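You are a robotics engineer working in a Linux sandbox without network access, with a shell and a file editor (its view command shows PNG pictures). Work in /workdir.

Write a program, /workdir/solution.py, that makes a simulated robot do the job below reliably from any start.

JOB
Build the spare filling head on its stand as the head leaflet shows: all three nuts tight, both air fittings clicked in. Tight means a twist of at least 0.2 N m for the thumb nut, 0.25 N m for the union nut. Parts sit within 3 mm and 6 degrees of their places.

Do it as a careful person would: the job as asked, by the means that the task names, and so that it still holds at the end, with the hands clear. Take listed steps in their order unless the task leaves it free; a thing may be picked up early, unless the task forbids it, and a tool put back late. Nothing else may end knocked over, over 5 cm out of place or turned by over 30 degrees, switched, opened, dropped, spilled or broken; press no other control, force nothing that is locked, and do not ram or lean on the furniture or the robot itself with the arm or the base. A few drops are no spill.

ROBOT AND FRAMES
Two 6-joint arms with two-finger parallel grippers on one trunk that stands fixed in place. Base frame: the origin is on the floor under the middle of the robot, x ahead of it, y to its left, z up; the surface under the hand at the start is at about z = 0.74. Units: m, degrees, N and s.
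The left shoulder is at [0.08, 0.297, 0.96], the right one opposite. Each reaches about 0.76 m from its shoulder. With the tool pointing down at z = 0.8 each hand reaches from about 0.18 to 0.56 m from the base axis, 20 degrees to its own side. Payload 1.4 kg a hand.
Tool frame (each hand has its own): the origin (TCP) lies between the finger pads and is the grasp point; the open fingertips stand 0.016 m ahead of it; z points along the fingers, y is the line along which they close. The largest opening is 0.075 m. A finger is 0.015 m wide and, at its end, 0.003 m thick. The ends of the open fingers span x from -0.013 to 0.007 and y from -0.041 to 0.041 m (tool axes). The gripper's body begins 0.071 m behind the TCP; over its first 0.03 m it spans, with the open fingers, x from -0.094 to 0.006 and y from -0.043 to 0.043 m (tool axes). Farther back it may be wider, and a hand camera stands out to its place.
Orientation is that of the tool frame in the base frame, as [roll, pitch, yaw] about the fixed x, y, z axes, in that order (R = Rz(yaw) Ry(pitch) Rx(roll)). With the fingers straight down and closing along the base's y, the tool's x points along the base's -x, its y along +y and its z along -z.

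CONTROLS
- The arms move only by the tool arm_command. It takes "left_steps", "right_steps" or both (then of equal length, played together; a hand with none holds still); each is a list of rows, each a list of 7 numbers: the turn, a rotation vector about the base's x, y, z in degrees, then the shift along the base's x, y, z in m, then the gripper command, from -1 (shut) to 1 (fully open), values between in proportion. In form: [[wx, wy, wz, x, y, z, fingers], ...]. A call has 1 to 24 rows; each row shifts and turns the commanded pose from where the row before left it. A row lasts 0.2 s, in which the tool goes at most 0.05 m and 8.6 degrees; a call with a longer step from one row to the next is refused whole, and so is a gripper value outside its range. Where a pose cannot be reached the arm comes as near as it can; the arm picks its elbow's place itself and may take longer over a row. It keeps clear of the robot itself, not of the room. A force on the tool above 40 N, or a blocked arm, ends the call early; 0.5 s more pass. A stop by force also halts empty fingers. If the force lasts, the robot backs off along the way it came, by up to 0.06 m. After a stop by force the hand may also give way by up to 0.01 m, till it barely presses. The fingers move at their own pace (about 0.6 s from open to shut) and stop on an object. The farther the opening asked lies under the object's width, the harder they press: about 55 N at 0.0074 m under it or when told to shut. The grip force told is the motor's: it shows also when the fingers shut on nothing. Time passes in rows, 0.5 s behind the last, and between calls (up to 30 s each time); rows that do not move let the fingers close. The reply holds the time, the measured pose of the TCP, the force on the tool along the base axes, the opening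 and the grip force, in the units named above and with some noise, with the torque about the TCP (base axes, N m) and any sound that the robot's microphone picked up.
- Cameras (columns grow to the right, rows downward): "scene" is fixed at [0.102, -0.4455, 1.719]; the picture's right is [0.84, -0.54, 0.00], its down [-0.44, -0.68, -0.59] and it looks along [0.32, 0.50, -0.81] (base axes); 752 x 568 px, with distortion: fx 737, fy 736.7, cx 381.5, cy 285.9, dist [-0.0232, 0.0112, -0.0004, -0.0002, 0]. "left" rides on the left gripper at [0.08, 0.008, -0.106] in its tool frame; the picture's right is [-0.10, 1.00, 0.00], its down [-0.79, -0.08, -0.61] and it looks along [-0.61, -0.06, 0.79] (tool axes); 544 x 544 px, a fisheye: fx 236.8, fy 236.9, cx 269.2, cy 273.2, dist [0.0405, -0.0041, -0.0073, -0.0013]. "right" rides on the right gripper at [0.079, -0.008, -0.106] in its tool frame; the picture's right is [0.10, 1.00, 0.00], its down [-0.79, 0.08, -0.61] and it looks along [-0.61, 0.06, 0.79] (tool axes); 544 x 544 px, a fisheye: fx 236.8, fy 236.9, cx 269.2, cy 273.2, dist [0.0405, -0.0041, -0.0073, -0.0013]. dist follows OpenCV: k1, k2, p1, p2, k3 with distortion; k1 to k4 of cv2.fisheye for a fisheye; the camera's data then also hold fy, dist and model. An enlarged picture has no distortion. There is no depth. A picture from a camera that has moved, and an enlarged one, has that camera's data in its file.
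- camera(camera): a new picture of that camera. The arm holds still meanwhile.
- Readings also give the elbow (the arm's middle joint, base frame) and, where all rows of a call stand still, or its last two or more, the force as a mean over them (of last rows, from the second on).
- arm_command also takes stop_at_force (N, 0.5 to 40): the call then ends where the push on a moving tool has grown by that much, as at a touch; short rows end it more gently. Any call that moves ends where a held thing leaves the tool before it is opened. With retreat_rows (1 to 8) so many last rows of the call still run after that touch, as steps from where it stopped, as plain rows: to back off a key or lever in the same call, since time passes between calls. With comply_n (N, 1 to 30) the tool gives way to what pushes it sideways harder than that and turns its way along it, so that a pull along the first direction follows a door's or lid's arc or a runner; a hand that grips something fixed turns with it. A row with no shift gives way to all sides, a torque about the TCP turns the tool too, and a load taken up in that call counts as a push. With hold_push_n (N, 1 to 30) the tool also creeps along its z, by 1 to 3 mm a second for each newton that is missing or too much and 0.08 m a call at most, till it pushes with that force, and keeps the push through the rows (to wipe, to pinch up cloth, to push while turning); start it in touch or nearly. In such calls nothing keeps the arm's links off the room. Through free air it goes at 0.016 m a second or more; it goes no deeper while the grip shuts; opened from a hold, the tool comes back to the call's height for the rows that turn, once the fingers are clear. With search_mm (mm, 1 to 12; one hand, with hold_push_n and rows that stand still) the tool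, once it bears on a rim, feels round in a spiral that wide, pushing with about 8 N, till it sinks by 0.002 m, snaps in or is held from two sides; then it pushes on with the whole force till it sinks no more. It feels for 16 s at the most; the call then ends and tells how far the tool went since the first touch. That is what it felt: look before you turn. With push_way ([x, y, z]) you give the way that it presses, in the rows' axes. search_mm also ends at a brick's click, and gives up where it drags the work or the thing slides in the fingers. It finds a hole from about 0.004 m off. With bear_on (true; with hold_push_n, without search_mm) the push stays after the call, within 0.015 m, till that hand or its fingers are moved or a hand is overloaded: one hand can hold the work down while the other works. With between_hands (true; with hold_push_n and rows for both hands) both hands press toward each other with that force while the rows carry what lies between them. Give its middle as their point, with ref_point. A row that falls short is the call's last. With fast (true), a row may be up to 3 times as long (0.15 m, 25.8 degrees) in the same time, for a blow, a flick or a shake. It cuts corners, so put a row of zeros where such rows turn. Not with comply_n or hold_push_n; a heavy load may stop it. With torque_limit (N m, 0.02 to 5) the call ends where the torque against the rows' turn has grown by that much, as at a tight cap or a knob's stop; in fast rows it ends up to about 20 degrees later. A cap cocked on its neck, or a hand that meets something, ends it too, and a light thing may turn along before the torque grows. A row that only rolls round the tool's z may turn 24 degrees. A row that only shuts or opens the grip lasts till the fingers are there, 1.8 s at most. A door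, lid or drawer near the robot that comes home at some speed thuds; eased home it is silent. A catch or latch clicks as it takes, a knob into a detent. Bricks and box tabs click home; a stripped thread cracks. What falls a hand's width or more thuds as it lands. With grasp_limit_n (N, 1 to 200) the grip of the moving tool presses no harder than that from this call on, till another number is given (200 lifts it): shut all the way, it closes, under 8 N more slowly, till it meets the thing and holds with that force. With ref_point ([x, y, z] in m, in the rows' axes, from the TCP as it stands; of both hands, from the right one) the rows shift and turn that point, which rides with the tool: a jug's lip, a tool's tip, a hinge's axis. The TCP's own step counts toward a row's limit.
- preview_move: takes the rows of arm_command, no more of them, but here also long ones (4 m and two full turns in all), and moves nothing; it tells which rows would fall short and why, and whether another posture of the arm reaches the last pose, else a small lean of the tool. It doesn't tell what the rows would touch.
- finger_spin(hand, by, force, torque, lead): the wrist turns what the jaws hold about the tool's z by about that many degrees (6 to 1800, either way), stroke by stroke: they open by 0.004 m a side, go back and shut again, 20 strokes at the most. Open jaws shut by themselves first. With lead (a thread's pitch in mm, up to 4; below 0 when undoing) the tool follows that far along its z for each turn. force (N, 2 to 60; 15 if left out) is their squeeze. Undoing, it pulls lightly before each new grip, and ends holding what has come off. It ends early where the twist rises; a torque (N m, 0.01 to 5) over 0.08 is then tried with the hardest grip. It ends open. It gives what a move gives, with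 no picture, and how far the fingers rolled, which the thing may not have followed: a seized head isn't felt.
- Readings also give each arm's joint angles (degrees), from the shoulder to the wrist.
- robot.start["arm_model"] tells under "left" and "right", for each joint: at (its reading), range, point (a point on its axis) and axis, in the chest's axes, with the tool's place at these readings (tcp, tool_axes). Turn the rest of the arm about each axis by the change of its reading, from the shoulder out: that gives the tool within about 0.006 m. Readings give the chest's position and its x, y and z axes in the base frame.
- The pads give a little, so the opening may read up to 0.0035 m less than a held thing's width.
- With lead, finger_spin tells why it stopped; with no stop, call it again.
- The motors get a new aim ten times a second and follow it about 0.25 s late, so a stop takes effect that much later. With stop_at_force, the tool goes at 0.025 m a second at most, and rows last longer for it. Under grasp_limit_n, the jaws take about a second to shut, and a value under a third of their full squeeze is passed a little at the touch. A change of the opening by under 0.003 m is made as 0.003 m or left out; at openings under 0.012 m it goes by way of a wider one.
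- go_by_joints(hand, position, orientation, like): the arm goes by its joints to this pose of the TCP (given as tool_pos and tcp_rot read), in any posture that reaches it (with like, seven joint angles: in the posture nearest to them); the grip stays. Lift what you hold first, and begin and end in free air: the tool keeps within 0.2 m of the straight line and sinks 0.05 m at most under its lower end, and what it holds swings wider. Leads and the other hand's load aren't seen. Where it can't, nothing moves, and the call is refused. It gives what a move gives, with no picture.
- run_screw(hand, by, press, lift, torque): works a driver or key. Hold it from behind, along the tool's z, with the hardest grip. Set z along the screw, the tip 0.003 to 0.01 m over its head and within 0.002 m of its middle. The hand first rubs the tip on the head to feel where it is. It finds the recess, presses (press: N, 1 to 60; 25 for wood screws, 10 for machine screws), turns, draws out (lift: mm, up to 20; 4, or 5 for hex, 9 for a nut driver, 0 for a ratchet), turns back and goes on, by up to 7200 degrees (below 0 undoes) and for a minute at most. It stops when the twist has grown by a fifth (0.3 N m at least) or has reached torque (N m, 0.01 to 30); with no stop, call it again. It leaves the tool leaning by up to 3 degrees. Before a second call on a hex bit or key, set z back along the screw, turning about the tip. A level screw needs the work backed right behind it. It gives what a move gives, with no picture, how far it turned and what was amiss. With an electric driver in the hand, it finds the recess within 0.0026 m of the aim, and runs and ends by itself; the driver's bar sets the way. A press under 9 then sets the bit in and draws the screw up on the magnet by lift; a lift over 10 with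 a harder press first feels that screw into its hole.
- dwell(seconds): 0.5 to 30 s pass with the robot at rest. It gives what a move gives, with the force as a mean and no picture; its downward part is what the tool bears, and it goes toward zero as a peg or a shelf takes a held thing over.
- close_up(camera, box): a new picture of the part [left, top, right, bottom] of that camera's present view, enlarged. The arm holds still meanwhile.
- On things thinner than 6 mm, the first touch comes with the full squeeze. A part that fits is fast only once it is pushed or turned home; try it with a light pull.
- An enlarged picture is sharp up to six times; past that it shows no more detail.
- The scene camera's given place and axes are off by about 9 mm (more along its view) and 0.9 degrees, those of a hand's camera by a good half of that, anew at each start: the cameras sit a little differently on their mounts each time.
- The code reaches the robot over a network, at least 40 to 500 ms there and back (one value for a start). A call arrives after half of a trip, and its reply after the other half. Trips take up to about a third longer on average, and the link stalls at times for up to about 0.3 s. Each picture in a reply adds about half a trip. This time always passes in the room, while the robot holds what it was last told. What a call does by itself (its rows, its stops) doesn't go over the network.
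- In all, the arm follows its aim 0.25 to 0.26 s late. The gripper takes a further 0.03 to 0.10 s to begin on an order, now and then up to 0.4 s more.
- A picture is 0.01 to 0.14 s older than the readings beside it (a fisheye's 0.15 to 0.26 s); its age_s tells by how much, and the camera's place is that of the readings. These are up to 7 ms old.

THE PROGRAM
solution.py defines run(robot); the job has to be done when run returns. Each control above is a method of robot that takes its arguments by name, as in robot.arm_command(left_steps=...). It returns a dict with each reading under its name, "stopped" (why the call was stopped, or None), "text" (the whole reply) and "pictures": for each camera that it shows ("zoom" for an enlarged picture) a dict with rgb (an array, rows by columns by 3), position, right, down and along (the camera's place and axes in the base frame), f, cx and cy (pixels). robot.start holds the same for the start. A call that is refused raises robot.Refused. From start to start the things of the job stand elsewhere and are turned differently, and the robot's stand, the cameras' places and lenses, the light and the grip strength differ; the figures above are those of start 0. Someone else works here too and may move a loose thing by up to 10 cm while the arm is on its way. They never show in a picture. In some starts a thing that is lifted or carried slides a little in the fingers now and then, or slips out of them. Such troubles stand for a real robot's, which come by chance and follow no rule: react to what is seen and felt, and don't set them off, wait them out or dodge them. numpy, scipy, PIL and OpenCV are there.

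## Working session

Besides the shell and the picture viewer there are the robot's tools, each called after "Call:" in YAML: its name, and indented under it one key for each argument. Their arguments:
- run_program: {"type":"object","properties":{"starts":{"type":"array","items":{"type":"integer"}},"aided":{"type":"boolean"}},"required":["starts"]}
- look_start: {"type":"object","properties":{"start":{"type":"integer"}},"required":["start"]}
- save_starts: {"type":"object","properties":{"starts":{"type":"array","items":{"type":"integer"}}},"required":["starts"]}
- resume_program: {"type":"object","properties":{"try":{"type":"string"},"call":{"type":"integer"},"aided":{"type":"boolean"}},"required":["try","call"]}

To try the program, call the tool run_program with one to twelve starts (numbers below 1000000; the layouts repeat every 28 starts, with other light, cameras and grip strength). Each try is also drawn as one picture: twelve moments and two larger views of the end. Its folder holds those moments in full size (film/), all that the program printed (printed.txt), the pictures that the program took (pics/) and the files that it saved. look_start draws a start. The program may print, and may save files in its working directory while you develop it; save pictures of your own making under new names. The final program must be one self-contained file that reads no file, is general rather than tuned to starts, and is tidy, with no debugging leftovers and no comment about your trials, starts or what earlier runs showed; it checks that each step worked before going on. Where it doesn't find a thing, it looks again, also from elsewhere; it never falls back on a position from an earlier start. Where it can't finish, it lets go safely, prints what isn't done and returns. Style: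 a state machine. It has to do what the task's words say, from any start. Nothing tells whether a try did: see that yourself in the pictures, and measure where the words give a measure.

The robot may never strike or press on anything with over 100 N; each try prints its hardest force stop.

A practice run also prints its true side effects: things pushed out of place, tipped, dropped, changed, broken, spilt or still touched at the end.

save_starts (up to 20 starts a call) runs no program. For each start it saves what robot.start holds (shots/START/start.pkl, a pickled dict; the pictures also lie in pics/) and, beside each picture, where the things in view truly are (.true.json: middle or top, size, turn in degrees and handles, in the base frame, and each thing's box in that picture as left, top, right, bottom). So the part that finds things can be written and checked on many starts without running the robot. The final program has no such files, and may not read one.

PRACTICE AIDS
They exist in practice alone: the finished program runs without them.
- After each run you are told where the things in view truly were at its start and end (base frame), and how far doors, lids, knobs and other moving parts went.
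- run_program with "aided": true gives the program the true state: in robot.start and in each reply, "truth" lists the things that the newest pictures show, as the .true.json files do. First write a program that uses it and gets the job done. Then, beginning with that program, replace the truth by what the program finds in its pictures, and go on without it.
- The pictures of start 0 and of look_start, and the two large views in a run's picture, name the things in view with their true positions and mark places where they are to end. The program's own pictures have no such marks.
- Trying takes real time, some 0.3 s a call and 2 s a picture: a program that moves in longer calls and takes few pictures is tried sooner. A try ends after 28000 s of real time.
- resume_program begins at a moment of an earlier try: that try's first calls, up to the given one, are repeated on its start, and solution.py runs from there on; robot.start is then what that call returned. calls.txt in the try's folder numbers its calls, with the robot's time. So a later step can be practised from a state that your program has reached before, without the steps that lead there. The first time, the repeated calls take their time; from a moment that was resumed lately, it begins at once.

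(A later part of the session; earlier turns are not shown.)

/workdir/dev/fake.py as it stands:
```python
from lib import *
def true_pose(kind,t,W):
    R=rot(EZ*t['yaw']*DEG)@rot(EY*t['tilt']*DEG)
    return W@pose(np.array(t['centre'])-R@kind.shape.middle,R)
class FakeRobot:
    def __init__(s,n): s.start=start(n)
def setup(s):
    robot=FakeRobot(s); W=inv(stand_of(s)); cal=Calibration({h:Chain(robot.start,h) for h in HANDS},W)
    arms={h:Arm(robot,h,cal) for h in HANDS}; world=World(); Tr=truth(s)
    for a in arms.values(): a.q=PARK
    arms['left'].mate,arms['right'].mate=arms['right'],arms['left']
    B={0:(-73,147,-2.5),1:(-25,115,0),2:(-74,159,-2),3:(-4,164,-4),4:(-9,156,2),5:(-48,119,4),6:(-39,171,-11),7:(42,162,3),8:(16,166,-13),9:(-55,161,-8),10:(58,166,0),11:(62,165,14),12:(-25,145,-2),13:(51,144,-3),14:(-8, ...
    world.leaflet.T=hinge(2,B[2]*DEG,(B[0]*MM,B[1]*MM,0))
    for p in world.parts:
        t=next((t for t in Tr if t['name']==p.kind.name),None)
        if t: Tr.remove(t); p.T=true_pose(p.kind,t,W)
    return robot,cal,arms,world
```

```bash
cd /workdir && cat src/f_arm.py src/g_parts.py
```

```text
# --------------------------------------------------------------------------
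# Moving an arm whose joints are soft and stick
# --------------------------------------------------------------------------

class Trouble(Exception):
    """A step did not go as planned."""


class Stop(Trouble):
    """The robot ended a move early."""


class Arm:
    """Drives one arm by its joints. All poses are in world axes."""
    STIFFNESS = np.array([80, 80, 80, 10, 10, 10])
    BIAS = np.array([[0, -0.15, -0.23, 0.17, 0, 0], [0, 0, 0.28, -0.27, 0.4, 0]]) * DEG
    DRAG = np.array([[0.63, 1.22, 1.18, 1.41, 1.18, 1.0], [0, 2.7, 0.3, 0.39, 0, 0]]) * DEG
    YIELD = np.array([0.35, 0.65, 0.5, 0.4, 0.4, 0.42])
    SCATTER = np.array([0.1, 0.2, 0.2, 0.05, 0.05, 0.06]) * DEG
    STRIDE = np.array([5, 5, 6, 8, 8, 8]) * DEG
    JOINTS = np.arange(6)

    def __init__(self, robot, hand, calibration):
        self.robot, self.hand, self.calibration = robot, hand, calibration
        self.chain = calibration.chains[hand]
        self.mate, self.part, self.hold, self.heard = None, None, np.eye(4), ""
        self.read(robot.start)
        self.aim, self.commanded, self.grip = self.q, self.chain.tool(self.q), OPEN
        self.drag, self.kick = np.zeros((2, 6)), np.full((2, 6), 1.33)

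    def read(self, reply):
        self.reply, self.q = reply, self.chain.read(reply, self.hand)
        self.opening = reply[self.hand + "_opening"]
        self.heard += reply.get("heard") or ""
        if self.part is not None:
            self.part.T = self.T @ self.hold

    def carry(self, part):
        """From now on this part (or nothing) rides with the tool."""
        self.part = part
        if part is not None:
            self.hold = inv(self.T) @ part.T

    def frames(self, q=None):
        return self.calibration.frames(self.hand, self.q if q is None else q)

    @property
    def T(self):
        return self.frames()[-1]

    @property
    def foot(self):
        return apply(self.calibration.base, self.chain.foot) * [1, 1, 0]

    def solve(self, T):
        return self.calibration.solve(self.hand, T)

    def jacobian(self, q, point):
        """Twist of the tool about one of its points, for each joint."""
        return carry(self.frames(q)[-1][:3, :3] @ point) @ self.calibration.jacobian(self.hand, q)

    def strain(self, q, force, point):
        """How far the aim must lead the joints for a point of the tool to exert this force."""
        return self.jacobian(q, point)[:3].T @ force / self.STIFFNESS

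    def slack(self, q):
        """The aim at which the joints rest in the middle of their friction."""
        aim = q + self.BIAS[0] + self.BIAS[1] * Calibration.levers(q)
        if self.part is None:
            return aim
        return aim + self.strain(q, EZ * self.part.kind.weight, apply(self.hold, self.part.shape.middle))

    def rows(self, aims):
        """The rows that lead through these aims, each with the aim and the commanded pose that it ends on."""
        lowest = np.maximum(self.chain.low, [-9, -9, 5 * DEG - math.atan2(*Chain.FORE), -9, -9, -9])
        ahead = [np.clip(aim, lowest, self.chain.high) for aim in aims[::-1]]
        here, T, rows = self.aim, self.commanded, []
        while ahead:
            shift, turn = gap(T, self.chain.tool(ahead[-1]))
            if norm(shift) > 49 * MM or norm(turn) > 8.5 * DEG:
                ahead.append((here + ahead[-1]) / 2)
            else:
                shift, turn = shift.round(4), (turn / DEG).round(2)
                here, T = ahead.pop(), pose(T[:3, 3] + shift, rot(turn * DEG) @ T[:3, :3])
                rows.append(([*map(float, (*turn, *shift)), float(2 * self.grip / OPEN - 1)], here, T))
        return rows

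    def send(self, aims, **options):
        rows = self.rows(aims)
        for batch in np.array_split(np.arange(len(rows)), math.ceil(len(rows) / 24)):
            reply = self.robot.arm_command(**{self.hand + "_steps": [rows[index][0] for index in batch]}, **options)
            self.read(reply)
            self.mate.read(reply)
            self.aim, self.commanded = rows[batch[-1]][1:]
            if reply["stopped"] or any("out of reach" in key for key in reply):
                self.retake()
                raise Stop(f"the {self.hand} arm {reply['stopped'] or 'fell short'}")

    def retake(self):
        """Aims the arm at where it is, so that its aim is known."""
        position, orientation, angles = (self.reply[self.hand + key] for key in ("_tool_pos", "_tcp_rot", "_joint angles"))
        self.aim = self.q
        self.commanded = pose(position, Rotation.from_euler("xyz", orientation, degrees=True).as_matrix())
        self.read(self.robot.go_by_joints(hand=self.hand, position=position, orientation=orientation, like=angles))

    def fingers(self, opening, force=200):
        self.grip = float(np.clip(opening, 0, OPEN))
        self.send([self.aim], grasp_limit_n=force)

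    def lead(self, q, step):
        """How far the aim must run ahead of the joints for them to slide along a step."""
        drag = self.DRAG[0] + self.DRAG[1] * Calibration.levers(q) + self.drag[(step > 0) * 1, self.JOINTS]
        return np.clip(step / (0.1 * DEG), -1, 1) * drag

    def track(self, postures, pace):
        """Aims that draw the joints through these postures, slowly at first and at the end."""
        postures = np.array([self.q, *postures])
        steps = np.diff(postures, axis=0)
        lengths = []
        for q, step in zip(postures, steps):
            twist = self.chain.jacobian(q + step / 2) @ step
            lengths.append(max(*abs(step) / self.STRIDE, norm(twist[:3]) / (38 * MM), norm(twist[3:]) / (7 * DEG), 1e-6))
        marks = np.cumsum([0, *lengths]) / pace
        speeds = np.array([0.1, 0.5] + [1] * max(0, math.ceil(marks[-1] - 1.45)) + [0.6, 0.2, 0.05])
        aims = []
        for mark in np.cumsum(speeds) * marks[-1] / speeds.sum():
            leg = min(np.searchsorted(marks, mark), len(steps)) - 1
            q = postures[leg] + steps[leg] * (mark - marks[leg]) * pace / lengths[leg]
            aims.append(self.slack(q) + self.lead(q, steps[leg]))
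        return aims

    def glide(self, postures, pace=1.0, free=True):
        """Moves through these postures; in free air it learns the friction from where it ends."""
        last = postures[-1] - [self.q, *postures][-2]
        self.send(self.track(postures, pace) + [self.slack(postures[-1])])
        if free:
            short = np.clip((postures[-1] - self.q) * np.sign(last), -0.6 * DEG, 0.6 * DEG)
            self.drag[(last > 0) * 1, self.JOINTS] += 0.15 * short * (abs(last) > DEG)

    def line(self, goal):
        """Postures along the straight way to a pose."""
        T = self.T
        shift, turn = gap(T, goal)
        count = math.ceil(max(norm(shift) / (25 * MM), norm(turn) / (10 * DEG), 0.1))
        return list(self.solve(np.array([between(T, goal, (k + 1) / count) for k in range(count)])))

    def nudge(self, step):
        """Shifts the joints by a small step, with a brief tug that just overcomes their friction."""
        before, side, way = self.q, ((step > 0) * 1, self.JOINTS), np.sign(step)
        tug = self.kick[side] * self.lead(before, way) + step / self.YIELD
        with contextlib.suppress(Stop):
            self.send([self.slack(before) + tug, self.slack(before + step)])
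        moved = (self.q - before) * way
        short = np.clip((abs(step) - moved) / self.YIELD / self.DRAG[0], -0.4, 0.4)
        stuck = moved < np.minimum(0.04 * DEG, abs(step) / 2)
        self.kick[side] = np.clip(self.kick[side] + abs(way) * (0.25 * short + 0.06 * stuck), 0.9, 1.8)

    def settle(self, goal, point, way=EZ, across=MM, along=1.5 * MM, turn=1.5 * DEG, tries=8, sink=np.inf):
        """Nudges the arm till a point of the tool is where the goal has it, or has sunk too far under that."""
        def weights(across):
            W = np.eye(6) / turn
            W[:3, :3] = np.eye(3) / across + np.outer(way, way) * (1 / along - 1 / across)
            return W

        def best_step(W, joints):
            options = []
            for count in range(1, len(joints) + 1):
                for some in map(list, itertools.combinations(joints, count)):
                    A, step = W @ J[:, some], np.zeros(6)
                    step[some] = np.linalg.lstsq(A, W @ miss, rcond=None)[0]
                    left = norm(W @ (miss - J @ step))
                    options.append((left ** 2 + norm(A * self.SCATTER[some]) ** 2 / 2, left, step))
            return min(options, key=lambda option: option[0])[1:]

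        for attempt in range(tries + 1):
            T, J = self.T, self.jacobian(self.q, point)
            miss = np.concatenate([apply(goal, point) - apply(T, point), gap(T, goal)[1]])
            if norm(weights(across) @ miss) < 1:
                return True
            if attempt == tries or miss[2] > sink:
                return False
            left, step = best_step(weights(across), (3, 4, 5))
            if left > 0.75 and attempt < tries - 3:
                step = best_step(weights(max(across, 2.5 * MM)), range(6))[1]
            if abs(step).max() > 1.2 * DEG:
                self.glide([self.q + step], pace=0.3, free=False)
            else:
                self.nudge(step)

    def relax(self):
        self.send([self.slack(self.q)])

    def press(self, postures, point, force, shake=0.0, rounds=1, pace=0.3):
        """Moves through these postures and ends bearing down on a point, shaking the wrist if asked."""
        q = postures[-1]
        aims, push = self.track(postures, pace), self.strain(q, -EZ * force, point)
        firm = aims[-1] + push
        aims += [aims[-1] + push * share for share in np.linspace(0, 1, 2 + int(force / 5))[1:]]
        if shake:
            firm[3:] = (self.slack(q) + push)[3:]
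            sway = abs(self.lead(q, np.ones(6))) + shake
            for k in range(1, 6 * rounds + 1):
                aims.append(firm + sway * min(1, k / 4) * [0, 0, 0, math.cos(k), math.sin(k), math.cos(1.6 * k)])
        self.send(aims + [firm])

    def stroke(self, postures, point, force):
        """Turns a nut through these postures, bearing down on it; gives the torque read at the end."""
        self.send([aim + self.strain(aim, -EZ * force, point) for aim in self.track(postures[1:], 1)])
        return self.reply[self.hand + "_moment"][2]


# --------------------------------------------------------------------------
# The job: what goes where, in the leaflet's order
# --------------------------------------------------------------------------

class Kind:
    """A kind of part. Lengths are given in mm, angles in degrees.

    seat: height of its foot once it is fitted. pinches: where the fingertips
    go, as a point, the turn of the hand, the width and a cost. gates: heights over the
    seat at which it enters a close fit. rests: the tilts at which it can lie.
    folds: how many turns about its axis look alike (0: all). drop: how far
    over the seat the fingers have to let go.
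    """
    TILTS = np.array([*range(-130, 141, 10), 35, 45, 55]) * DEG

    def __init__(self, name, shape, weight, seat, pinches, gates, rests, folds=0, squeeze=200, drop=0, nose=0,
                 thread=(0, 0), torque=0, click=False, hoop=False, coil=None):
        self.name, self.shape, self.weight, self.folds, self.squeeze = name, shape, weight, folds, squeeze
        self.seat, self.gates, self.drop, self.click = seat * MM, np.array(gates) * MM, drop * MM, click
        (self.thread, self.pitch), self.torque, self.hoop = np.array(thread) * MM, torque, hoop
        self.nose, self.coil = nose * MM, coil
        self.turn = min(1.5 * DEG, 0.6 * MM / shape.radius * (1 if folds else 2))
        self.pinches = [(np.array(point) * MM, turn * DEG, width * MM, cost) for point, turn, width, cost in pinches]
        self.turns = hinge(2, np.linspace(0, 2 * math.pi, folds or 24, endpoint=False))
        self.points = shape.creases(max(4 * MM, shape.radius / 6))[:, :3]
        self.rests = [self.resting(rot(EY * tilt * DEG) @ rot(EZ * roll * DEG)) for tilt in rests
                      for roll in ((0, 90) if folds and tilt % 180 else (0,))]

    def resting(self, rotation):
        """The pose with this rotation on the table, its middle over the origin."""
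        middle = rotation @ self.shape.middle
        return pose((-middle[0], -middle[1], -(self.points @ rotation[2]).min()), rotation)

    def grips(self):
        """Poses of the tool in the part's axes, with the width held and a cost."""
        found = []
        for (point, turn, width, cost), tilt in itertools.product(self.pinches, self.TILTS):
            rise = (6 * abs(math.sin(tilt)) + 4.5 * max(math.cos(tilt), 0)) * MM
            T = pose(point + EZ * rise, leaning(turn, tilt)) @ pose(-PAD + EZ * 2 * MM * (width > 35 * MM and tilt > 1))
            fingers = both_fingers(width + 6 * MM)
            if self.hoop or self.shape.distance(apply(T, np.vstack([fingers, HAND_BALLS])[:, :3])).min() > 1.5 * MM:
                found.append((T, width, cost))
        return [np.array(column) for column in zip(*found)]

    def apart(self, poses, T):
        """How far the part's ends lie from where they are at pose T, for each of some poses."""
        ends = self.shape.corners[[0, -1]] * (1 if self.folds else EZ)
        return np.linalg.norm(apply_each(poses, ends) - apply(T, ends), axis=2).max(1)

    def nearest(self, goal, T):
        """Of the poses that look like the goal, the one nearest to T."""
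        if not self.folds:
            return pose(goal[:3, 3], rot(swing(T[:3, 2], goal[:3, 2])) @ T[:3, :3])
        return max(goal @ self.turns, key=lambda option: option[:3, 0] @ T[:3, 0])


def around(height, width, turns=(0,), at=(0, 0), cost=0):
    return [((*at, height), turn, width, cost) for turn in turns]


def fitting_pinches(width):
    return around(16, width) + around(10, width + 1.4, cost=2) + around(23.5, width, cost=2)


DISH_PINCHES = [pinch for aside in (0, -1, 1) for turns, at in (((90, 270), (39.1, 13 * aside)), ((0, 180), (26 * aside, 26.1)))
                for pinch in around(8 + 3 * abs(aside), 1.8, turns, at, 3 * abs(aside))]
BUFFERS = Kind("buffer", BUFFER, 0.05, 78, around(2.5, 22), [36], [0, 90], squeeze=11)
THUMB_NUTS = Kind("thumb nut", THUMB_NUT, 0.55, 100, around(8.5, 26), [14], [0, 54, 90, 180], thread=(7, 1.25), torque=0.2)
STEPS = [
    (BUFFERS, -POST_X, None),
    (BUFFERS, POST_X, None),
    (Kind("drip dish", DISH, 0.2, 8, DISH_PINCHES, [5], [0, 180], folds=2), VALVE_X, None),
    (Kind("carrier plate", PLATE, 3.2, 90, around(1, 31, (90, 270), (-4, 0)) + around(1, 60, (0, 180), (-4, 0)),
          [24], [0], folds=1), 0, None),
    (THUMB_NUTS, -POST_X, None),
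    (THUMB_NUTS, POST_X, None),
    (Kind("valve body", VALVE_BODY, 3.5, 45.3, around(66, 49, range(0, 180, 15)), [54.5, 6.7], [0, 90, 180], folds=2),
     VALVE_X, PLATE),
    (Kind("nozzle liner", LINER, 1.1, 33, around(92, 41), [74.5], [0, 58, 70, 82, 90, 180], drop=2, nose=16), VALVE_X, VALVE_BODY),
    (Kind("valve stem", STEM, 1.0, 54.5, around(86, 10), [25], [0, 83], nose=30), VALVE_X, LINER),
    (Kind("valve gasket", GASKET, 0.03, 124, around(1.3, 3.4, (0, 180), (0, 22.7)), [12], [0], drop=10.7, hoop=True), VALVE_X, LINER),
    (Kind("valve spring", SPRING, 0.05, 114.1, around(18, 25), [22], [0, 90], drop=10, coil=SPRING_WIRE), VALVE_X, LINER),
    (Kind("air cylinder", CYLINDER, 1.5, 129, around(33, 40), [7], [0, 97, 180]), VALVE_X, LINER),
    (Kind("union nut", UNION_NUT, 2.0, 113.6, around(18, 58.5), [33.4], [0, 90, 180], nose=30, thread=(4.5, 1.5), torque=0.25), VALVE_X, CYLINDER),
    (Kind("photo eye", PHOTO_EYE, 0.2, 80, around(30, 14.7), [20], [0, 93]), EYE_X, PLATE),
    (Kind("cap gripper", CAP_GRIPPER, 1.4, 41.7, around(67, 31.8, [90]) + around(67, 27.8), [58.3, 36.3], [0, 85, 180],
          folds=2), WINDOW_X, PLATE),
    (Kind("black air fitting", BLACK_FITTING, 0.05, 112.8, fitting_pinches(12.6), [9], [91, 0, 180], click=True),
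     WINDOW_X, CAP_GRIPPER),
    (Kind("blue air fitting", BLUE_FITTING, 0.05, 168.3, fitting_pinches(14.6), [9], [91, 0, 180], click=True),
     VALVE_X, CYLINDER),
]


class Part(Body):
    """A part of the job, to be fitted into its host. Its pose T is None while its place is unknown."""

    def __init__(self, kind, x, host):
        super().__init__(kind.shape, None)
        self.kind, self.host, self.drawn = kind, host, pose((x * MM, 0, kind.seat))
        self.seated, self.firm, self.done, self.handled = False, not (kind.thread or kind.click), False, 0

    @property
    def seat(self):
        """Its place as drawn, shifted by the play that its host has taken up."""
        if self.host is None or not self.host.seated:
            return self.drawn
        mouth = np.append(self.drawn[:2, 3], self.host.kind.seat + self.host.shape.high[2])
        play = apply(self.host.T @ inv(self.host.kind.nearest(self.host.drawn, self.host.T)), mouth) - mouth
        return shifted(self.drawn, np.clip(play, -1.5 * MM, 1.5 * MM) * [1, 1, 0])

    @property
    def entered(self):
        """Tells if it is in its seat, or on its way into it."""
        shift, turn = gap(self.kind.nearest(self.seat, self.T), self.T)
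        return norm(shift[:2]) < 7 * MM and -8 * MM < shift[2] < self.kind.gates[0] + 3 * MM and norm(turn) < 15 * DEG

    def sight(self, views, bodies, spread):
        """The best match of the part near its supposed pose; a coil is tried in several turns."""
        coil, others = self.kind.coil, [body for body in bodies if body is not self]
        guesses = [Body(coil, self.T @ turn) for turn in self.kind.turns[::3]] if coil else [self]
        if coil:
            spread = np.vstack([spread, twists(turns=[self.T[:3, 2] * 12 * DEG])])
        return max((Sighting(views, guess, others).fit(spread, 2 if coil else 5) for guess in guesses), key=lambda seen: seen.credit)

    def adopt(self, seen):
        """Takes the pose of a sighting if that is sure, and tells if it is."""
        if seen.credit > 0.39:
            self.T = self.kind.nearest(seen.T, self.T)
        return seen.credit > 0.39

    def floor(self, T):
        return apply(T, self.kind.points)[:, 2].min()


class World:
    """All that is known to be on and around the bench."""
    AREA = np.array([[-428, -270], [550, 320]]) * MM

    def __init__(self):
        self.table, self.stand = Body(TABLE, pose()), Body(STAND, pose())
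        self.posts = [Body(POST, pose(EX * x * MM)) for x in (-POST_X, POST_X)]
        self.holder, self.rest = Body(HOLDER, pose((-0.26, -0.05, 0))), Body(REST, pose((0.29, -0.16, 0)))
        self.bench = [self.stand, *self.posts, self.holder, self.rest, self.table]
        self.surroundings, self.leaflet = Body(SURROUNDINGS, pose()), Body(LEAFLET, pose(EY * 0.1))
        self.parts = []
        for kind, x, host in STEPS:
            self.parts.append(Part(kind, x, next((part for part in self.parts if part.shape is host), None)))

    def fixed(self, but=None):
        return self.bench + [part for part in self.parts if part.seated and part is not but]

    def loose(self):
        return [part for part in self.parts if part.T is not None and not part.seated]

    def bodies(self, *but):
        return [*self.bench, self.leaflet] + [part for part in self.parts if part.T is not None and part not in but]

    def before(self, part):
        """The bench as it will be when it is this part's turn, without the loose parts."""
        return [*self.bench, self.leaflet] + [Body(p.shape, p.drawn) for p in self.parts[:self.parts.index(part)]]

    def grid(self, step):
        xs, ys = (np.arange(low + step / 2, high, step) for low, high in self.AREA.T)
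        return np.stack([*np.meshgrid(xs, ys), np.zeros((len(ys), len(xs)))], -1)
```

```bash
cd /workdir && cat src/i_find.py && cat dev/exp2.py dev/mk.sh dev/over.sh dev/par.sh
```

```text
# --------------------------------------------------------------------------
# Finding the loose parts, however they lie
# --------------------------------------------------------------------------

class Chart:
    """The views from one place, projected from there onto the table's plane."""
    STEP, CORNER, SIZE = 1.25 * MM, (-560 * MM, -320 * MM), (976, 592)

    def __init__(self, views, bodies):
        self.eye = views[0].eye.astype(np.float32)
        points = self.points()
        self.cover, self.paint = np.zeros(points.shape[:2], np.float32), np.zeros(points.shape[:2], np.uint8)
        self.add([*bodies, *views[0].screens])
        tone, detail = None, np.zeros(points.shape[:2], np.float32)
        for view in views:
            pixels = view.pixels(points).astype(np.float32)
            down, right = np.gradient(pixels, axis=(0, 1))
            fine = np.sqrt(abs(right[..., 0] * down[..., 1] - right[..., 1] * down[..., 0])) * view.lens.covers(pixels, 4)
            layer = sample(view.tone, cv2.resize(pixels, self.SIZE))
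            tone, better = layer if tone is None else tone, fine > detail
            if better.any():
                layer += np.median((tone[::2, ::2] - layer[::2, ::2])[better][::7], 0)
                cv2.copyTo(layer, cv2.resize(better.astype(np.uint8), self.SIZE), tone)
            detail = np.maximum(detail, fine)
        self.weight = np.clip(cv2.erode(detail, np.ones((3, 3))) - 0.7, 0, 1)
        bare = (self.paint == BEIGE) & (self.weight > 0)
        self.codes = PALETTE.codes(tone - np.median(tone[::2, ::2][bare | ~bare.any()], 0))
        self.edges = [cv2.GaussianBlur(edge_field(tone, shrink), (0, 0), 0.6) for shrink in (1, 2)]

    def points(self):
        """The table's points under every second pixel."""
        xs, ys = (low + (np.arange(0, size, 2) + 0.5) * self.STEP for low, size in zip(self.CORNER, self.SIZE))
        return np.stack([*np.meshgrid(xs, ys), np.zeros((len(ys), len(xs)))], -1)

    def add(self, bodies):
        """Notes what these bodies hide, and the paint that they show."""
        rays = unit(self.points() - self.eye)
        depth, paint, _ = (found.reshape(self.cover.shape) for found in cast(bodies, self.eye, rays.reshape(-1, 3)))
        height = self.eye[2] + depth * rays[..., 2]
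        first = height > self.cover - 0.1 * MM
        self.cover[first], self.paint[first] = height[first], paint[first]

    def locate(self, x, y, z):
        """For some points: their pixels, their indices in the whole and in the halved chart, and how well they are seen."""
        stretch = self.eye[2] / np.maximum(self.eye[2] - z, 0.02)
        pixels = [np.clip((eye - low + (along - eye) * stretch) / self.STEP, 0, size - 1)
                  for along, eye, low, size in zip((x, y), self.eye, self.CORNER, self.SIZE)]
        columns, rows = ((along + 0.5).astype(np.int32) for along in pixels)
        cells = (rows >> 1) * self.cover.shape[1] + (columns >> 1)
        return pixels, rows * self.SIZE[0] + columns, cells, self.weight.take(cells) * (self.cover.take(cells) < z + 3 * MM)

    def paints_agree(self, points, paints):
        _, spots, cells, weight = self.locate(*points)
        return PALETTE.evidence(self.codes.take(spots), paints, self.paint.take(cells)), weight

    def edges_agree(self, points, along, rough):
        pixels, _, _, weight = self.locate(*points)
        x, y = (along[k] * (points[2] - self.eye[2]) - (points[k] - self.eye[k]) * along[2] for k in (0, 1))
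        field = cv2.remap(self.edges[rough], *[(p + 0.5) / (1 + rough) - 0.5 for p in pixels], cv2.INTER_LINEAR)
        return (field[..., 0] * (y * y - x * x) - field[..., 1] * 2 * x * y) / (x * x + y * y + 1e-12), weight


class Template:
    """Edge and paint samples of a kind of part, as seen from all round."""
    COUNT = 64

    def __init__(self, kind):
        self.kind, shape = kind, kind.shape
        share = (np.arange(120 if kind.folds else 18) + 0.5) / (120 if kind.folds else 18)
        polar, turn = (np.arccos(1 - 2 * share), np.arange(120) * 2.39996) if kind.folds else (share * math.pi, 0)
        self.looks = np.stack([np.sin(polar) * np.cos(turn), np.sin(polar) * np.sin(turn), np.cos(polar)], 1)
        edges, spots, paints = [], [], []
        for look in self.looks:
            eye = shape.middle + 0.45 * look
            rows = shape.edges(eye, shape.radius / 12)
            rows = rows[in_sight(rows[:, :3], eye, [Body(shape, pose())])]
            length = np.linalg.norm(np.cross(rows[:, 3:], look), axis=1).cumsum()
            edges.append(rows[np.searchsorted(length, np.linspace(0, length[-1], self.COUNT, endpoint=False))].T)
            rays = unit(RANDOM.uniform(shape.low, shape.high, (12 * self.COUNT, 3)) - eye)
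            depth, paint = shape.cast(eye, rays)
            met = np.resize(np.flatnonzero(np.isfinite(depth)), self.COUNT)
            spots.append((eye + rays[met] * depth[met, None]).T)
            paints.append(paint[met])
        self.edges, self.spots, self.paints = np.float32(edges), np.float32(spots), np.array(paints)
        self.paint = np.bincount(self.paints.ravel(), np.where(np.isin(self.paints, (STEEL, DARK)), 1, 3).ravel()).argmax()

    def agreement(self, chart, poses, rough):
        """For each pose, the sums of how well edges and paints agree with a chart, and of their weights."""
        some = slice(None, None, 3 if rough else 1)
        look = np.einsum("pij,pi->pj", poses[:, :3, :3], chart.eye - poses[:, :3, 3]) - self.kind.shape.middle
        if not self.kind.folds:
            poses = poses @ hinge(2, np.arctan2(look[:, 1], look[:, 0]))
            look[:, 0] = np.hypot(look[:, 0], look[:, 1])
        nearest = (look @ self.looks.T).argmax(1)
        R, shift, rows = np.float32(poses[:, :3, :3]), np.float32(poses[:, :3, 3:]), self.edges[nearest, :, some]
        points, along, spots = (np.ascontiguousarray(array.swapaxes(0, 1)) for array in (
            R @ rows[:, :3] + shift, R @ rows[:, 3:], R @ self.spots[nearest, :, some] + shift))
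        edge, edge_weight = chart.edges_agree(points, along, rough)
        paint, paint_weight = chart.paints_agree(spots, self.paints[nearest, some])
        return np.stack([edge * edge_weight, paint * paint_weight, edge_weight, paint_weight]).mean(2)

    def marks(self, charts, poses, rough=False):
        """For each pose: how well edges agree, how well paints agree, and in how many charts' worth it shows."""
        sums, middles = np.zeros((4, len(poses))), apply_each(poses, self.kind.shape.middle[None])[:, 0]
        weights = np.array([chart.weight.take(chart.locate(*middles.T)[2]) for chart in charts])
        for chart, weight in zip(charts, weights):
            near = np.flatnonzero(weight > 0.2)
            for batch in np.array_split(near, 1 + len(near) // 1000) if len(near) else ():
                sums[:, batch] += self.agreement(chart, poses[batch], rough)
        return np.vstack([sums[:2] / (0.8 * sums[2:] + 0.17 * weights.sum(0) + 0.25), sums[2]])

    def scores(self, charts, poses, rough=False):
        return np.array([1, 0.4, 0]) @ self.marks(charts, poses, rough)


class Finder:
    """Searches charts for the parts whose places are unknown."""
    SURE, LIKELY, LEAST = 0.62, 0.5, 0.38

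    def __init__(self, world):
        self.world, self.template = world, functools.cache(Template)
        self.charts, self.refuted, self.former = [], [], []

    def chart(self, views):
        self.charts.append(Chart(views, [self.world.surroundings, self.world.leaflet, *self.world.fixed()]))

    def levels(self, cells):
        """Heights of the known surfaces over some cells: under the carrier plate's level, and on it."""
        eye = EZ * 100
        rays = unit(cells - eye)
        for floor, roof in ((-MM, 0.05), (0.095, 0.105)):
            bodies = [body for body in self.world.bodies() if body.shape in SHELVES and body.middle[2] < roof]
            height = eye[2] + cast(bodies, eye, rays.reshape(-1, 3))[0].reshape(rays.shape[:-1]) * rays[..., 2]
            yield np.where((floor < height) & (height < roof), height, -1)

    def places(self, step, paint, height, around):
        """Points on the known surfaces near which the charts show this paint at this height."""
        cells, places = self.world.grid(step), []
        for level in self.levels(cells):
            points, shown, seen = cells + EZ * level[..., None], 0, 0
            for chart in self.charts:
                evidence, weight = chart.paints_agree(np.moveaxis(points + EZ * height, -1, 0), paint)
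                shown, seen = shown + weight * (evidence > 0.15), seen + weight
            near = ndimage.maximum_filter(shown > 0.45 * seen + 0.1, 1 + 2 * int(around / step))
            places.append(points[near & (level > -1)])
        return np.vstack(places)

    def seeds(self, kind, rest):
        """The most promising poses of a kind of part that rests in this way, from a coarse grid."""
        step, upright, template = max(3 * MM, kind.shape.radius / 14), abs(rest[2, 2]) > 0.99, self.template(kind)
        size, poses, scores = np.ptp(apply(rest, kind.points), axis=0), [], []
        places = self.places(step, template.paint, 0.8 * size[2], size[:2].min() / (2 if upright else 4))
        period = 360 / (kind.folds or 360) if upright else 360
        for turn in np.arange(0, period, 15 if kind.shape.radius < 0.1 else 10):
            tried = np.tile(hinge(2, turn * DEG) @ rest, (len(places), 1, 1))
            tried[:, :3, 3] += places
            score = template.scores(self.charts, tried, True)
            best = np.argsort(-score)[:60]
            poses, scores = poses + list(tried[best]), scores + list(score[best])
        poses, scores, chosen = np.reshape(poses, (-1, 4, 4)), np.array(scores), []
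        while len(chosen) < 16 and np.isfinite(scores).any():
            chosen.append(scores.argmax())
            scores[kind.apart(poses, poses[chosen[-1]]) < 2.5 * step] = -np.inf
        return poses[chosen]

    def climb(self, kind, poses, size, free):
        """Improves poses by random steps of about this size: along the table, or in all ways if free."""
        template, count = self.template(kind), 16
        scale = np.array([1, 1, 0.6 * free, *np.array([free, free, 1]) * 1.3 / kind.shape.radius])
        for share in np.geomspace(size, 0.4 * MM, 14 if free else 9):
            steps = RANDOM.normal(size=(len(poses) * count, 6)) * scale * share
            steps[::count] = 0
            tried = np.repeat(poses, count, 0)
            middles = apply_each(tried, kind.shape.middle[None])[:, 0] + steps[:, :3]
            tried[:, :3, :3] = Rotation.from_rotvec(steps[:, 3:]).as_matrix() @ tried[:, :3, :3]
            tried[:, :3, 3] = middles - tried[:, :3, :3] @ kind.shape.middle
            if free:
                tried[:, 2, 3] = np.maximum(tried[:, 2, 3], -(tried[:, 2, :3] @ kind.points.T).min(1))
            scores = template.scores(self.charts, tried).reshape(-1, count)
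            poses = tried[np.arange(len(poses)) * count + scores.argmax(1)]
        order = np.argsort(-scores.max(1))
        return poses[order], scores.max(1)[order]

    def best(self, kind, seeds):
        """The pose near these seeds that agrees best with the charts and is not within anything, and its score."""
        if not len(seeds):
            return None, 0
        poses, scores = self.climb(kind, seeds, max(2.5 * MM, kind.shape.radius / 14), False)
        leaning, gains = self.climb(kind, poses[:8], 2.5 * MM, True)
        poses, scores = np.concatenate([poses, leaning]), np.concatenate([scores, gains - 0.06])

        def near(hints):
            return sum(kind.apart(poses, T) < 8 * MM for hinted, T in hints if hinted is kind)

        scores += np.clip(0.45 - scores, 0, 0.2) * near(self.former) - 0.08 * near(self.refuted)
        scores -= near([(twin.kind, twin.T) for twin in self.world.loose()])
        for index in np.argsort(-scores):
            points = apply(poses[index], kind.points)
            if clearance(points[None], np.zeros(len(points)), self.world.bodies(), MM)[0] > -3 * MM:
                return poses[index], scores[index]
        return None, 0

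    def accept(self, part, T):
        part.T = T
        for chart in self.charts:
            chart.add([part])

    def search(self):
        """Places the missing parts, the plain cases and the large parts first."""
        parts = sorted(self.world.parts, key=lambda part: -part.shape.radius)
        for thorough, part in itertools.product((False, True), parts):
            kind, upset = part.kind, any(twin.handled for twin in parts if twin.kind is part.kind)
            if part.T is None and (thorough or not (upset or kind.click or self.template(kind).paint == STEEL)):
                seeds = [*self.seeds(kind, kind.rests[0]), *[T for hinted, T in self.former if hinted is kind]]
                T, score = self.best(kind, np.array(seeds))
                if thorough and (upset or score < self.LIKELY):
                    T, score = self.best(kind, np.array(seeds + [T for rest in kind.rests[1:] for T in self.seeds(kind, rest)]))
                if score > (self.LEAST if thorough else self.SURE):
                    self.accept(part, T)

    def gone(self, views):
        """The loose parts whose places these views show well, and empty."""
        self.charts, gone = [], []
        for view in views:
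            self.chart([view])
        charts = self.charts
        for part in self.world.loose():
            points = apply(part.T, part.kind.points)
            self.charts = [chart for chart in charts if chart.locate(*points.T)[3].mean() > 0.45
                           and in_sight(points, chart.eye, [p for p in self.world.loose() if p is not part]).mean() > 0.8]
            if self.charts and self.climb(part.kind, part.T[None], 2 * MM, False)[1][0] < 0.1:
                gone.append(part)
        self.charts = []
        return gone
@spy(Job, 'check')
def _(orig, self):
    p = self.part
    try: return orig(self)
    finally:
        m = _LAST['seen']; d, w = gap(p.kind.nearest(p.seat, p.T), p.T)
        print('  checked', _save(self, m.views, p, 'check'), p.kind.name, _sup(m), 'off', d / MM, w / DEG, _true(self, p))
Job.MOST_TROUBLES = 8
#!/bin/bash
# usage: mk.sh [extra files]; RES=runs/NNN_startS/ck/N.pkl
cd /workdir; cat src/*.py dev/spy.py dev/spy_job.py "$@" > solution.py; echo "RESUME='/workdir/$RES'" >> solution.py; python -c "compile(open('solution.py').read(),'s','exec')"
python dev/lint.py
#!/bin/bash
# usage: over.sh NNN
for d in /workdir/runs/$1_start*; do echo "== $(basename $d)"; awk '/^[A-Z_]+ call /{c=$3} /^[A-Z_]+:|!!|Trace|Error/{sub(/; the commanded pose.*/,""); print c, $0}' $d/dev.txt | cut -c1-${W:-130}; done
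#!/bin/bash
# usage: par.sh script args...  (splits args over two processes)
export OMP_NUM_THREADS=1 OPENBLAS_NUM_THREADS=1
s=$1; shift; a=(); b=(); i=0; for x in "$@"; do if ((i++%2)); then b+=($x); else a+=($x); fi; done
python $s ${a[@]} > /tmp/pa.txt 2>&1 & python $s ${b[@]} > /tmp/pb.txt 2>&1; wait; cat /tmp/pa.txt /tmp/pb.txt
```

```bash
cd /workdir && cat dev/spy.py dev/spy_job.py dev/ck.py dev/sim_plan.py
```

```text
# ---- dev instrumentation ----
import pickle, time, os, traceback
np.set_printoptions(precision=2, suppress=True, linewidth=220)
cv2.setNumThreads(1)
LOG = open('log.pkl', 'wb')
def dump(*item):
    pickle.dump(item, LOG); LOG.flush()
_OUT = open('dev.txt', 'w'); say = print
def print(*a): say(*a, file=_OUT, flush=True)
def slim(reply): return {k: v for k, v in reply.items() if k not in ('truth', 'pictures')}
def spy(cls, name):
    def deco(f):
        orig = getattr(cls, name)
        setattr(cls, name, lambda self, *a, **k: f(orig, self, *a, **k))
    return deco
@spy(Arm, 'send')
def _(orig, self, aims, **k):
    import sys
    q0, aim0 = self.q, self.aim
    try: return orig(self, aims, **k)
    finally: dump('send', sys._getframe(2).f_code.co_name, self.hand, q0, aim0, np.array(aims), self.q, slim(self.reply), self.part and self.part.kind.name, k)
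@spy(Arm, 'glide')
def _(orig, self, postures, *a, **k):
    q0 = self.q; d = self.drag.copy()
    orig(self, postures, *a, **k); dump('glide', self.hand, q0, np.array(postures), self.q, d, a, k, self.part and self.part.kind.name)
@spy(Arm, 'nudge')
def _(orig, self, step):
    q0 = self.q; d = self.kick.copy()
    orig(self, step); dump('nudge', self.hand, q0, step, self.q, d, self.part and self.part.kind.name)
@spy(Arm, 'settle')
def _(orig, self, goal, point, *a, **k):
    t0 = self.reply['t']; e0 = apply(goal, point) - apply(self.T, point)
    ok = orig(self, goal, point, *a, **k)
    print('   settle', self.hand, ok, e0 / MM, '->', (apply(goal, point) - apply(self.T, point)) / MM, gap(self.T, goal)[1] / DEG, '%.1fs' % (self.reply['t'] - t0)); return ok
def pack(v): return dict(png=cv2.imencode('.png', v.rgb)[1], lens=vars(v.lens), told=v.told, T=v.T, camera=v.camera)


def _overlay(view, bodies, others, size=400):
    s = size / view.rgb.shape[0]; im = cv2.resize((255 * (view.rgb / 255) ** 0.8).astype(np.uint8), None, fx=s, fy=s, interpolation=cv2.INTER_AREA)
    for b, c in bodies:
        e = view.edges(b, others, 7)
        if len(e):
            p = np.rint((view.draw(b.T, e)[1] + 0.5) * s - 0.5).astype(int); im[p[:, 1].clip(0, im.shape[0] - 1), p[:, 0].clip(0, im.shape[1] - 1)] = c
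    return im
_N = [0]; _CALLS = [0]; _TRUTH = {}
os.makedirs('ov', exist_ok=True)
def _save(job, views, part, tag):
    _N[0] += 1
    if views: cv2.imwrite('ov/%03d.jpg' % _N[0], np.hstack([_overlay(v, [(b, (255, 0, 255)) for b in job.world.fixed(part)] + [(part, (0, 255, 0))] * (part.T is not None), job.world.bodies()) for v in views])[..., ::-1], [cv2.IMWRITE_JPEG_QUALITY, 93, cv2.IMWRITE_JPEG_SAMPLING_FACTOR, cv2.IMWRITE_JPEG_SAMPLING_FACTOR_444])
    dump('views', [pack(v) for v in views], {h: (a.q, a.opening, a.frames()) for h, a in job.arms.items()}, tag, _N[0], job.world.parts.index(part), [(p.T, p.seated) for p in job.world.parts], job.world.leaflet.T)
    return '#%d' % _N[0]
class _Robot:
    def __init__(s, r): s._r = r; s.start = r.start; s.Refused = r.Refused
    def __getattr__(s, n):
        if n.startswith('_'): raise AttributeError(n)
        def f(**k):
            _CALLS[0] += 1; r = getattr(s._r, n)(**k)
            if r.get('truth'): _TRUTH['now'] = r['truth']
            odd = {a: b for a, b in r.items() if not a.startswith(('left_', 'right_', 'chest', 'left joints', 'right joints')) and a not in ('t', 'text', 'pictures', 'truth') and not a.startswith(('stopped in', 'stops so')) and b}
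            if odd: print('   !!', _CALLS[0], odd)
            if 't' in r: _TRUTH['t'] = r['t']
            return r
        return f
def _things():
    t = _TRUTH.get('now') or []
    return t['things'] if isinstance(t, dict) else t
def _true(job, part):
    if 'W' not in _TRUTH or part.T is None: return ''
    c = [(apply(_TRUTH['W'], t['centre']) - part.middle, t) for t in _things() if t['name'] == part.kind.name]
    if not c: return ''
    d, t = min(c, key=lambda x: norm(x[0])); return 'true-est %s tilt %s yaw %.0f foot %.0f' % ((d / MM).round(1), t['tilt'], t['yaw'], t['foot_top_z'][0] * 1000 - 740)
_LAST = {}
@spy(Match, 'fit')
def _(orig, self, *a):
    _LAST['match'] = orig(self, *a); return _LAST['match']
@spy(Part, 'adopt')
def _(orig, self, seen):
    _LAST['seen'] = seen; return orig(self, seen)
def _sup(m): return 'sup %.2f %.2f/%d' % (m.support, m.credit, m.count)
@spy(Eyes, 'register')
def _(orig, self, views, *a):
    ok = orig(self, views, *a); m = _LAST['match']
    _LAST.setdefault('reg', []).append('%s%s %.2f/%d %.1fmm %.1f°' % (views[0].camera[0], '' if ok else '(NO)', m.support, m.count, norm(m.twist[:3]) / MM, norm(m.twist[3:]) / DEG)); return ok
@spy(Job, 'measure')
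def _(orig, self, part, *a, **k):
    _LAST['reg'] = []
    try: return orig(self, part, *a, **k)
    finally:
        m = _LAST['seen']; d, w = gap(part.kind.nearest(part.seat, part.T), part.T)
        print('  measure', _save(self, m.views, part, 'measure'), '|'.join(_LAST['reg']), _sup(m), 'moved', m.twist[:3] / MM, m.twist[3:] / DEG, 'off', d / MM, w / DEG, _true(self, part))
@spy(Job, 'eye_on')
def _(orig, self, arm, part, *a):
    _LAST['seen'] = None; ok = orig(self, arm, part, *a); m = _LAST['seen']
    if m is None: print('  eye_on blind'); return ok
    print('  eye_on', _save(self, m.views, part, 'eye'), ok, _sup(m), m.twist[:3] / MM, m.twist[3:] / DEG, _true(self, part)); return ok
@spy(Arm, 'press')
def _(orig, self, postures, point, *a, **k):
    orig(self, postures, point, *a, **k); p = self.part
    print('   press', np.array(a[:1]), np.array(a[1:2]) / DEG, 'F', self.reply[self.hand + '_wrist_force'], *(('off', (p.T[:3, 3] - p.seat[:3, 3]) / MM, gap(p.kind.nearest(p.seat, p.T), p.T)[1] / DEG, _true(None, p)) if p else (apply(self.T, point) / MM,)))
@spy(Arm, 'fingers')
def _(orig, self, *a):
    orig(self, *a); print('   fingers', np.array(a), '%.1f' % (self.opening / MM), self.reply[self.hand + '_grasp_force'])
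@spy(Arm, 'stroke')
def _(orig, self, postures, *a, **k):
    r = np.nan
    try: r = orig(self, postures, *a, **k); return r
    finally: print('   stroke %s %.2f' % (self.hand[0], r), '%d/%d' % (abs(postures - self.q).sum(1).argmin(), len(postures) - 1), 'M', self.reply[self.hand + '_moment'][2], _true(_LAST['job'], _LAST['job'].part).split(']')[-1])
class _Pickler(pickle.Pickler):
    def persistent_id(self, o):
        if isinstance(o, _Robot): return 'robot'
        if isinstance(o, Kind): return 'k%d' % [s[0] for s in STEPS].index(o)
        if isinstance(o, Shape): return 's' + next(n for n, v in globals().items() if v is o)
        if isinstance(o, View): return 'none'
def _wrap_state(name):
    @spy(Job, name)
    def _(orig, self):
        m = self.move
        print(name.upper(), 'call', _CALLS[0], 't', _TRUTH.get('t'), 'cpu %.0f' % time.process_time(), *((m.part.kind.name, m.arm.hand, 'final' if m.final else 'stage %s' % (m.goal[:3, 3] / MM).round(), 'cost %.1f' % m.cost + 'T' * int(m.tight), 'tilt %.0f' % (math.acos(np.clip(-m.place[2, 2], -1, 1)) / DEG)) if name == 'reach' else ()))
        os.makedirs('ck', exist_ok=True)
        with open('ck/%d.pkl' % _CALLS[0], 'wb') as f: _Pickler(f).dump((name, _flat(self), _TRUTH))
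        return orig(self)
def _flat(job):
    P = job.world.parts; m = job.move
    return dict(job={k: v for k, v in vars(job).items() if isinstance(v, (int, float, bool, np.ndarray))},
                cal={k: v for k, v in vars(job.calibration).items() if k != 'chains'},
                arms={h: ({k: v for k, v in vars(a).items() if k not in ('robot', 'calibration', 'chain', 'part', 'reply', 'mate')}, a.part and P.index(a.part)) for h, a in job.arms.items()},
                eyes=(job.eyes.mounts, job.eyes.scene), leaflet=job.world.leaflet.T,
                parts=[{k: v for k, v in vars(p).items() if k not in ('kind', 'shape', 'host', 'drawn')} for p in P],
                move=m and {**vars(m), 'part': P.index(m.part), 'arm': m.arm.hand})
def _restore(robot, path):
    name, d, tr = pickle.load(open(path, 'rb')); _TRUTH.update(tr); now = robot.start
    robot.start = pickle.load(open(os.path.dirname(os.path.dirname(path)) + '/start.pkl', 'rb')); job = Job(robot); P = job.world.parts
    vars(job).update(d['job']); vars(job.calibration).update(d['cal']); job.eyes.mounts, job.eyes.scene = d['eyes']; job.world.leaflet.T = d['leaflet']
    if '/024_' in path:
        c = job.calibration; h, q, seen, wh = c.sightings[-1]; c.state[4:] = np.concatenate([(np.r_[c.offsets[h], c.sag[h]] - c.USUAL[:2].ravel()).tolist() + (c.state[4:].reshape(2, 18)[i, 12:] * c.PRIOR[16:22]).tolist() for i, h in enumerate(HANDS)]) / (c.PRIOR[4:] + 1e-12)
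    for p, v in zip(P, d['parts']): vars(p).update(v)
    for h, (v, i) in d['arms'].items(): vars(job.arms[h]).update(v); job.arms[h].part = None if i is None else P[i]; job.arms[h].commanded = v.get('commanded', job.arms[h].chain.tool(v['aim']))
    if d['move']: job.move = Move(**{**d['move'], 'part': P[d['move']['part']], 'arm': job.arms[d['move']['arm']]})
    for a in job.arms.values(): a.reply = now if 't' in now else a.reply
    _CALLS[0] = int(os.path.basename(path)[:-4]); return job, State['CHOOSE' if name == 'reach' else name.upper()]
def run(robot):
    robot = _Robot(robot)
    for st in State:
        if hasattr(Job, st.name.lower()): _wrap_state(st.name.lower())
    if robot.start.get('t') == 0:
        job, state = Job(robot), State.ORIENT
        _TRUTH['now'] = robot.start.get('truth')
        g = [t for t in _things() if 'gasket' in t['name']]
        if g: _TRUTH['W'] = inv(hinge(2, -90 * DEG, [*(np.round((np.array(g[0]['centre'][:2]) + [.145, .27]) / .05) * .05 + [.015, .02]), .74]))
    else:
        job, state = _restore(robot, RESUME)
    pickle.dump(robot.start, open('start.pkl', 'wb'))
    _LAST['job'] = job
    try: job.run(state)
    except Exception: print(traceback.format_exc()); say(traceback.format_exc()[-200:])
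    say('done', sum(p.done for p in job.world.parts), 'troubles', job.troubles, 'cpu %.0f' % time.process_time(), 'MB', __import__('resource').getrusage(0).ru_maxrss // 1024)
@spy(Finder, 'accept')
def _(orig, self, part, T):
    sc = self.template(part.kind).scores(self.charts, T[None])[0]; orig(self, part, T)
    _LAST.setdefault('acc', []).append('%s %d %s%s' % (part.kind.name.split()[-1], sc * 100, (part.middle / MM).round().astype(int).tolist(), '' if T[2, 2] > .995 else T[:3, 2].round(2).tolist()))
@spy(Finder, 'search')
def _(orig, self, *a):
    _LAST['acc'] = []; orig(self, *a); print('  reg', '|'.join(_LAST['reg'][-9:])); print('  found', len(self.charts), ' | '.join(_LAST['acc']), 'MISSING', [p.kind.name for p in self.world.parts if p.T is None])
@spy(Finder, 'chart')
def _(orig, self, views):
    orig(self, views)
    if len(views) > 1: dump('chart', [pack(v) for v in views], {h: (a.q, a.opening, a.frames()) for h, a in _LAST['job'].arms.items()}, _CALLS[0])
exec(open('/workdir/dev/lib.py').read())
def items(r):
    with open(f'/workdir/runs/{r}/log.pkl','rb') as f:
        while True:
            try: yield pickle.load(f)
            except Exception: return
class _R: pass
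def restore(run, call):
    name, d, tr = pickle.load(open(f'/workdir/runs/{run}/ck/{call}.pkl', 'rb')); robot=_R()
    robot.start = pickle.load(open(f'/workdir/runs/{run}/start.pkl', 'rb')); job = Job(robot); P = job.world.parts
    vars(job).update(d['job']); vars(job.calibration).update(d['cal']); job.eyes.mounts, job.eyes.scene = d['eyes']; job.world.leaflet.T = d['leaflet']
    for p, v in zip(P, d['parts']): vars(p).update(v)
    for h, (v, i) in d['arms'].items(): vars(job.arms[h]).update(v); job.arms[h].part = None if i is None else P[i]
    if d['move']: job.move = Move(**{**d['move'], 'part': P[d['move']['part']], 'arm': job.arms[d['move']['arm']]})
    job.truth=tr
    return job
from fake import *
for s in map(int,sys.argv[1:]):
    robot,cal,arms,world=setup(s); P=Planner(arms,cal,world); t0=time.time(); out=[]
    def do(m):
        a=m.arm; p=m.part; a.opening=a.grip=m.opening; T=p.T@m.grip
        q=a.solve(shifted(T,EZ*HOVER)); r1=P.route(a,q); a.q=a.solve(T); a.carry(p); a.q=q; a.opening=a.grip=m.width
        q=a.solve(shifted(m.place,EZ*(P.entry(p)-p.kind.drop if m.final else HOVER))); r2=P.route(a,q); a.q=q; a.carry(None); p.T=m.goal; p.seated=m.final; p.handled+=1
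        r3=P.route(a,PARK); a.q=PARK
        out.append('%s%s:%s%.0f/%.0f(%.1f)%s'%('' if m.final else '~',p.kind.name.split()[-1],a.hand[0],np.degrees(np.arccos(-T[2,2].clip(-1,1))),np.degrees(np.arccos(-m.place[2,2].clip(-1,1))),m.cost,''.join('!%d'%i for i,r in enumerate((r1,r2,r3)) if r is None)))
    for p in world.parts[4:]:
        if p.T is not None and P.in_the_way(p):
            m=P.stage(p)
            do(m) if m else out.append('CANTSTAGE '+p.kind.name)
    for p in world.parts:
        if p.T is None: continue
        for k in range(4):
            m=P.plan(p)
            if m is None: break
            do(m)
            if m.final: break
        if not p.seated: out.append('FAIL '+p.kind.name); p.T=p.drawn; p.seated=True
    print(s,' '.join(out),'%.0fs'%(time.time()-t0))
```

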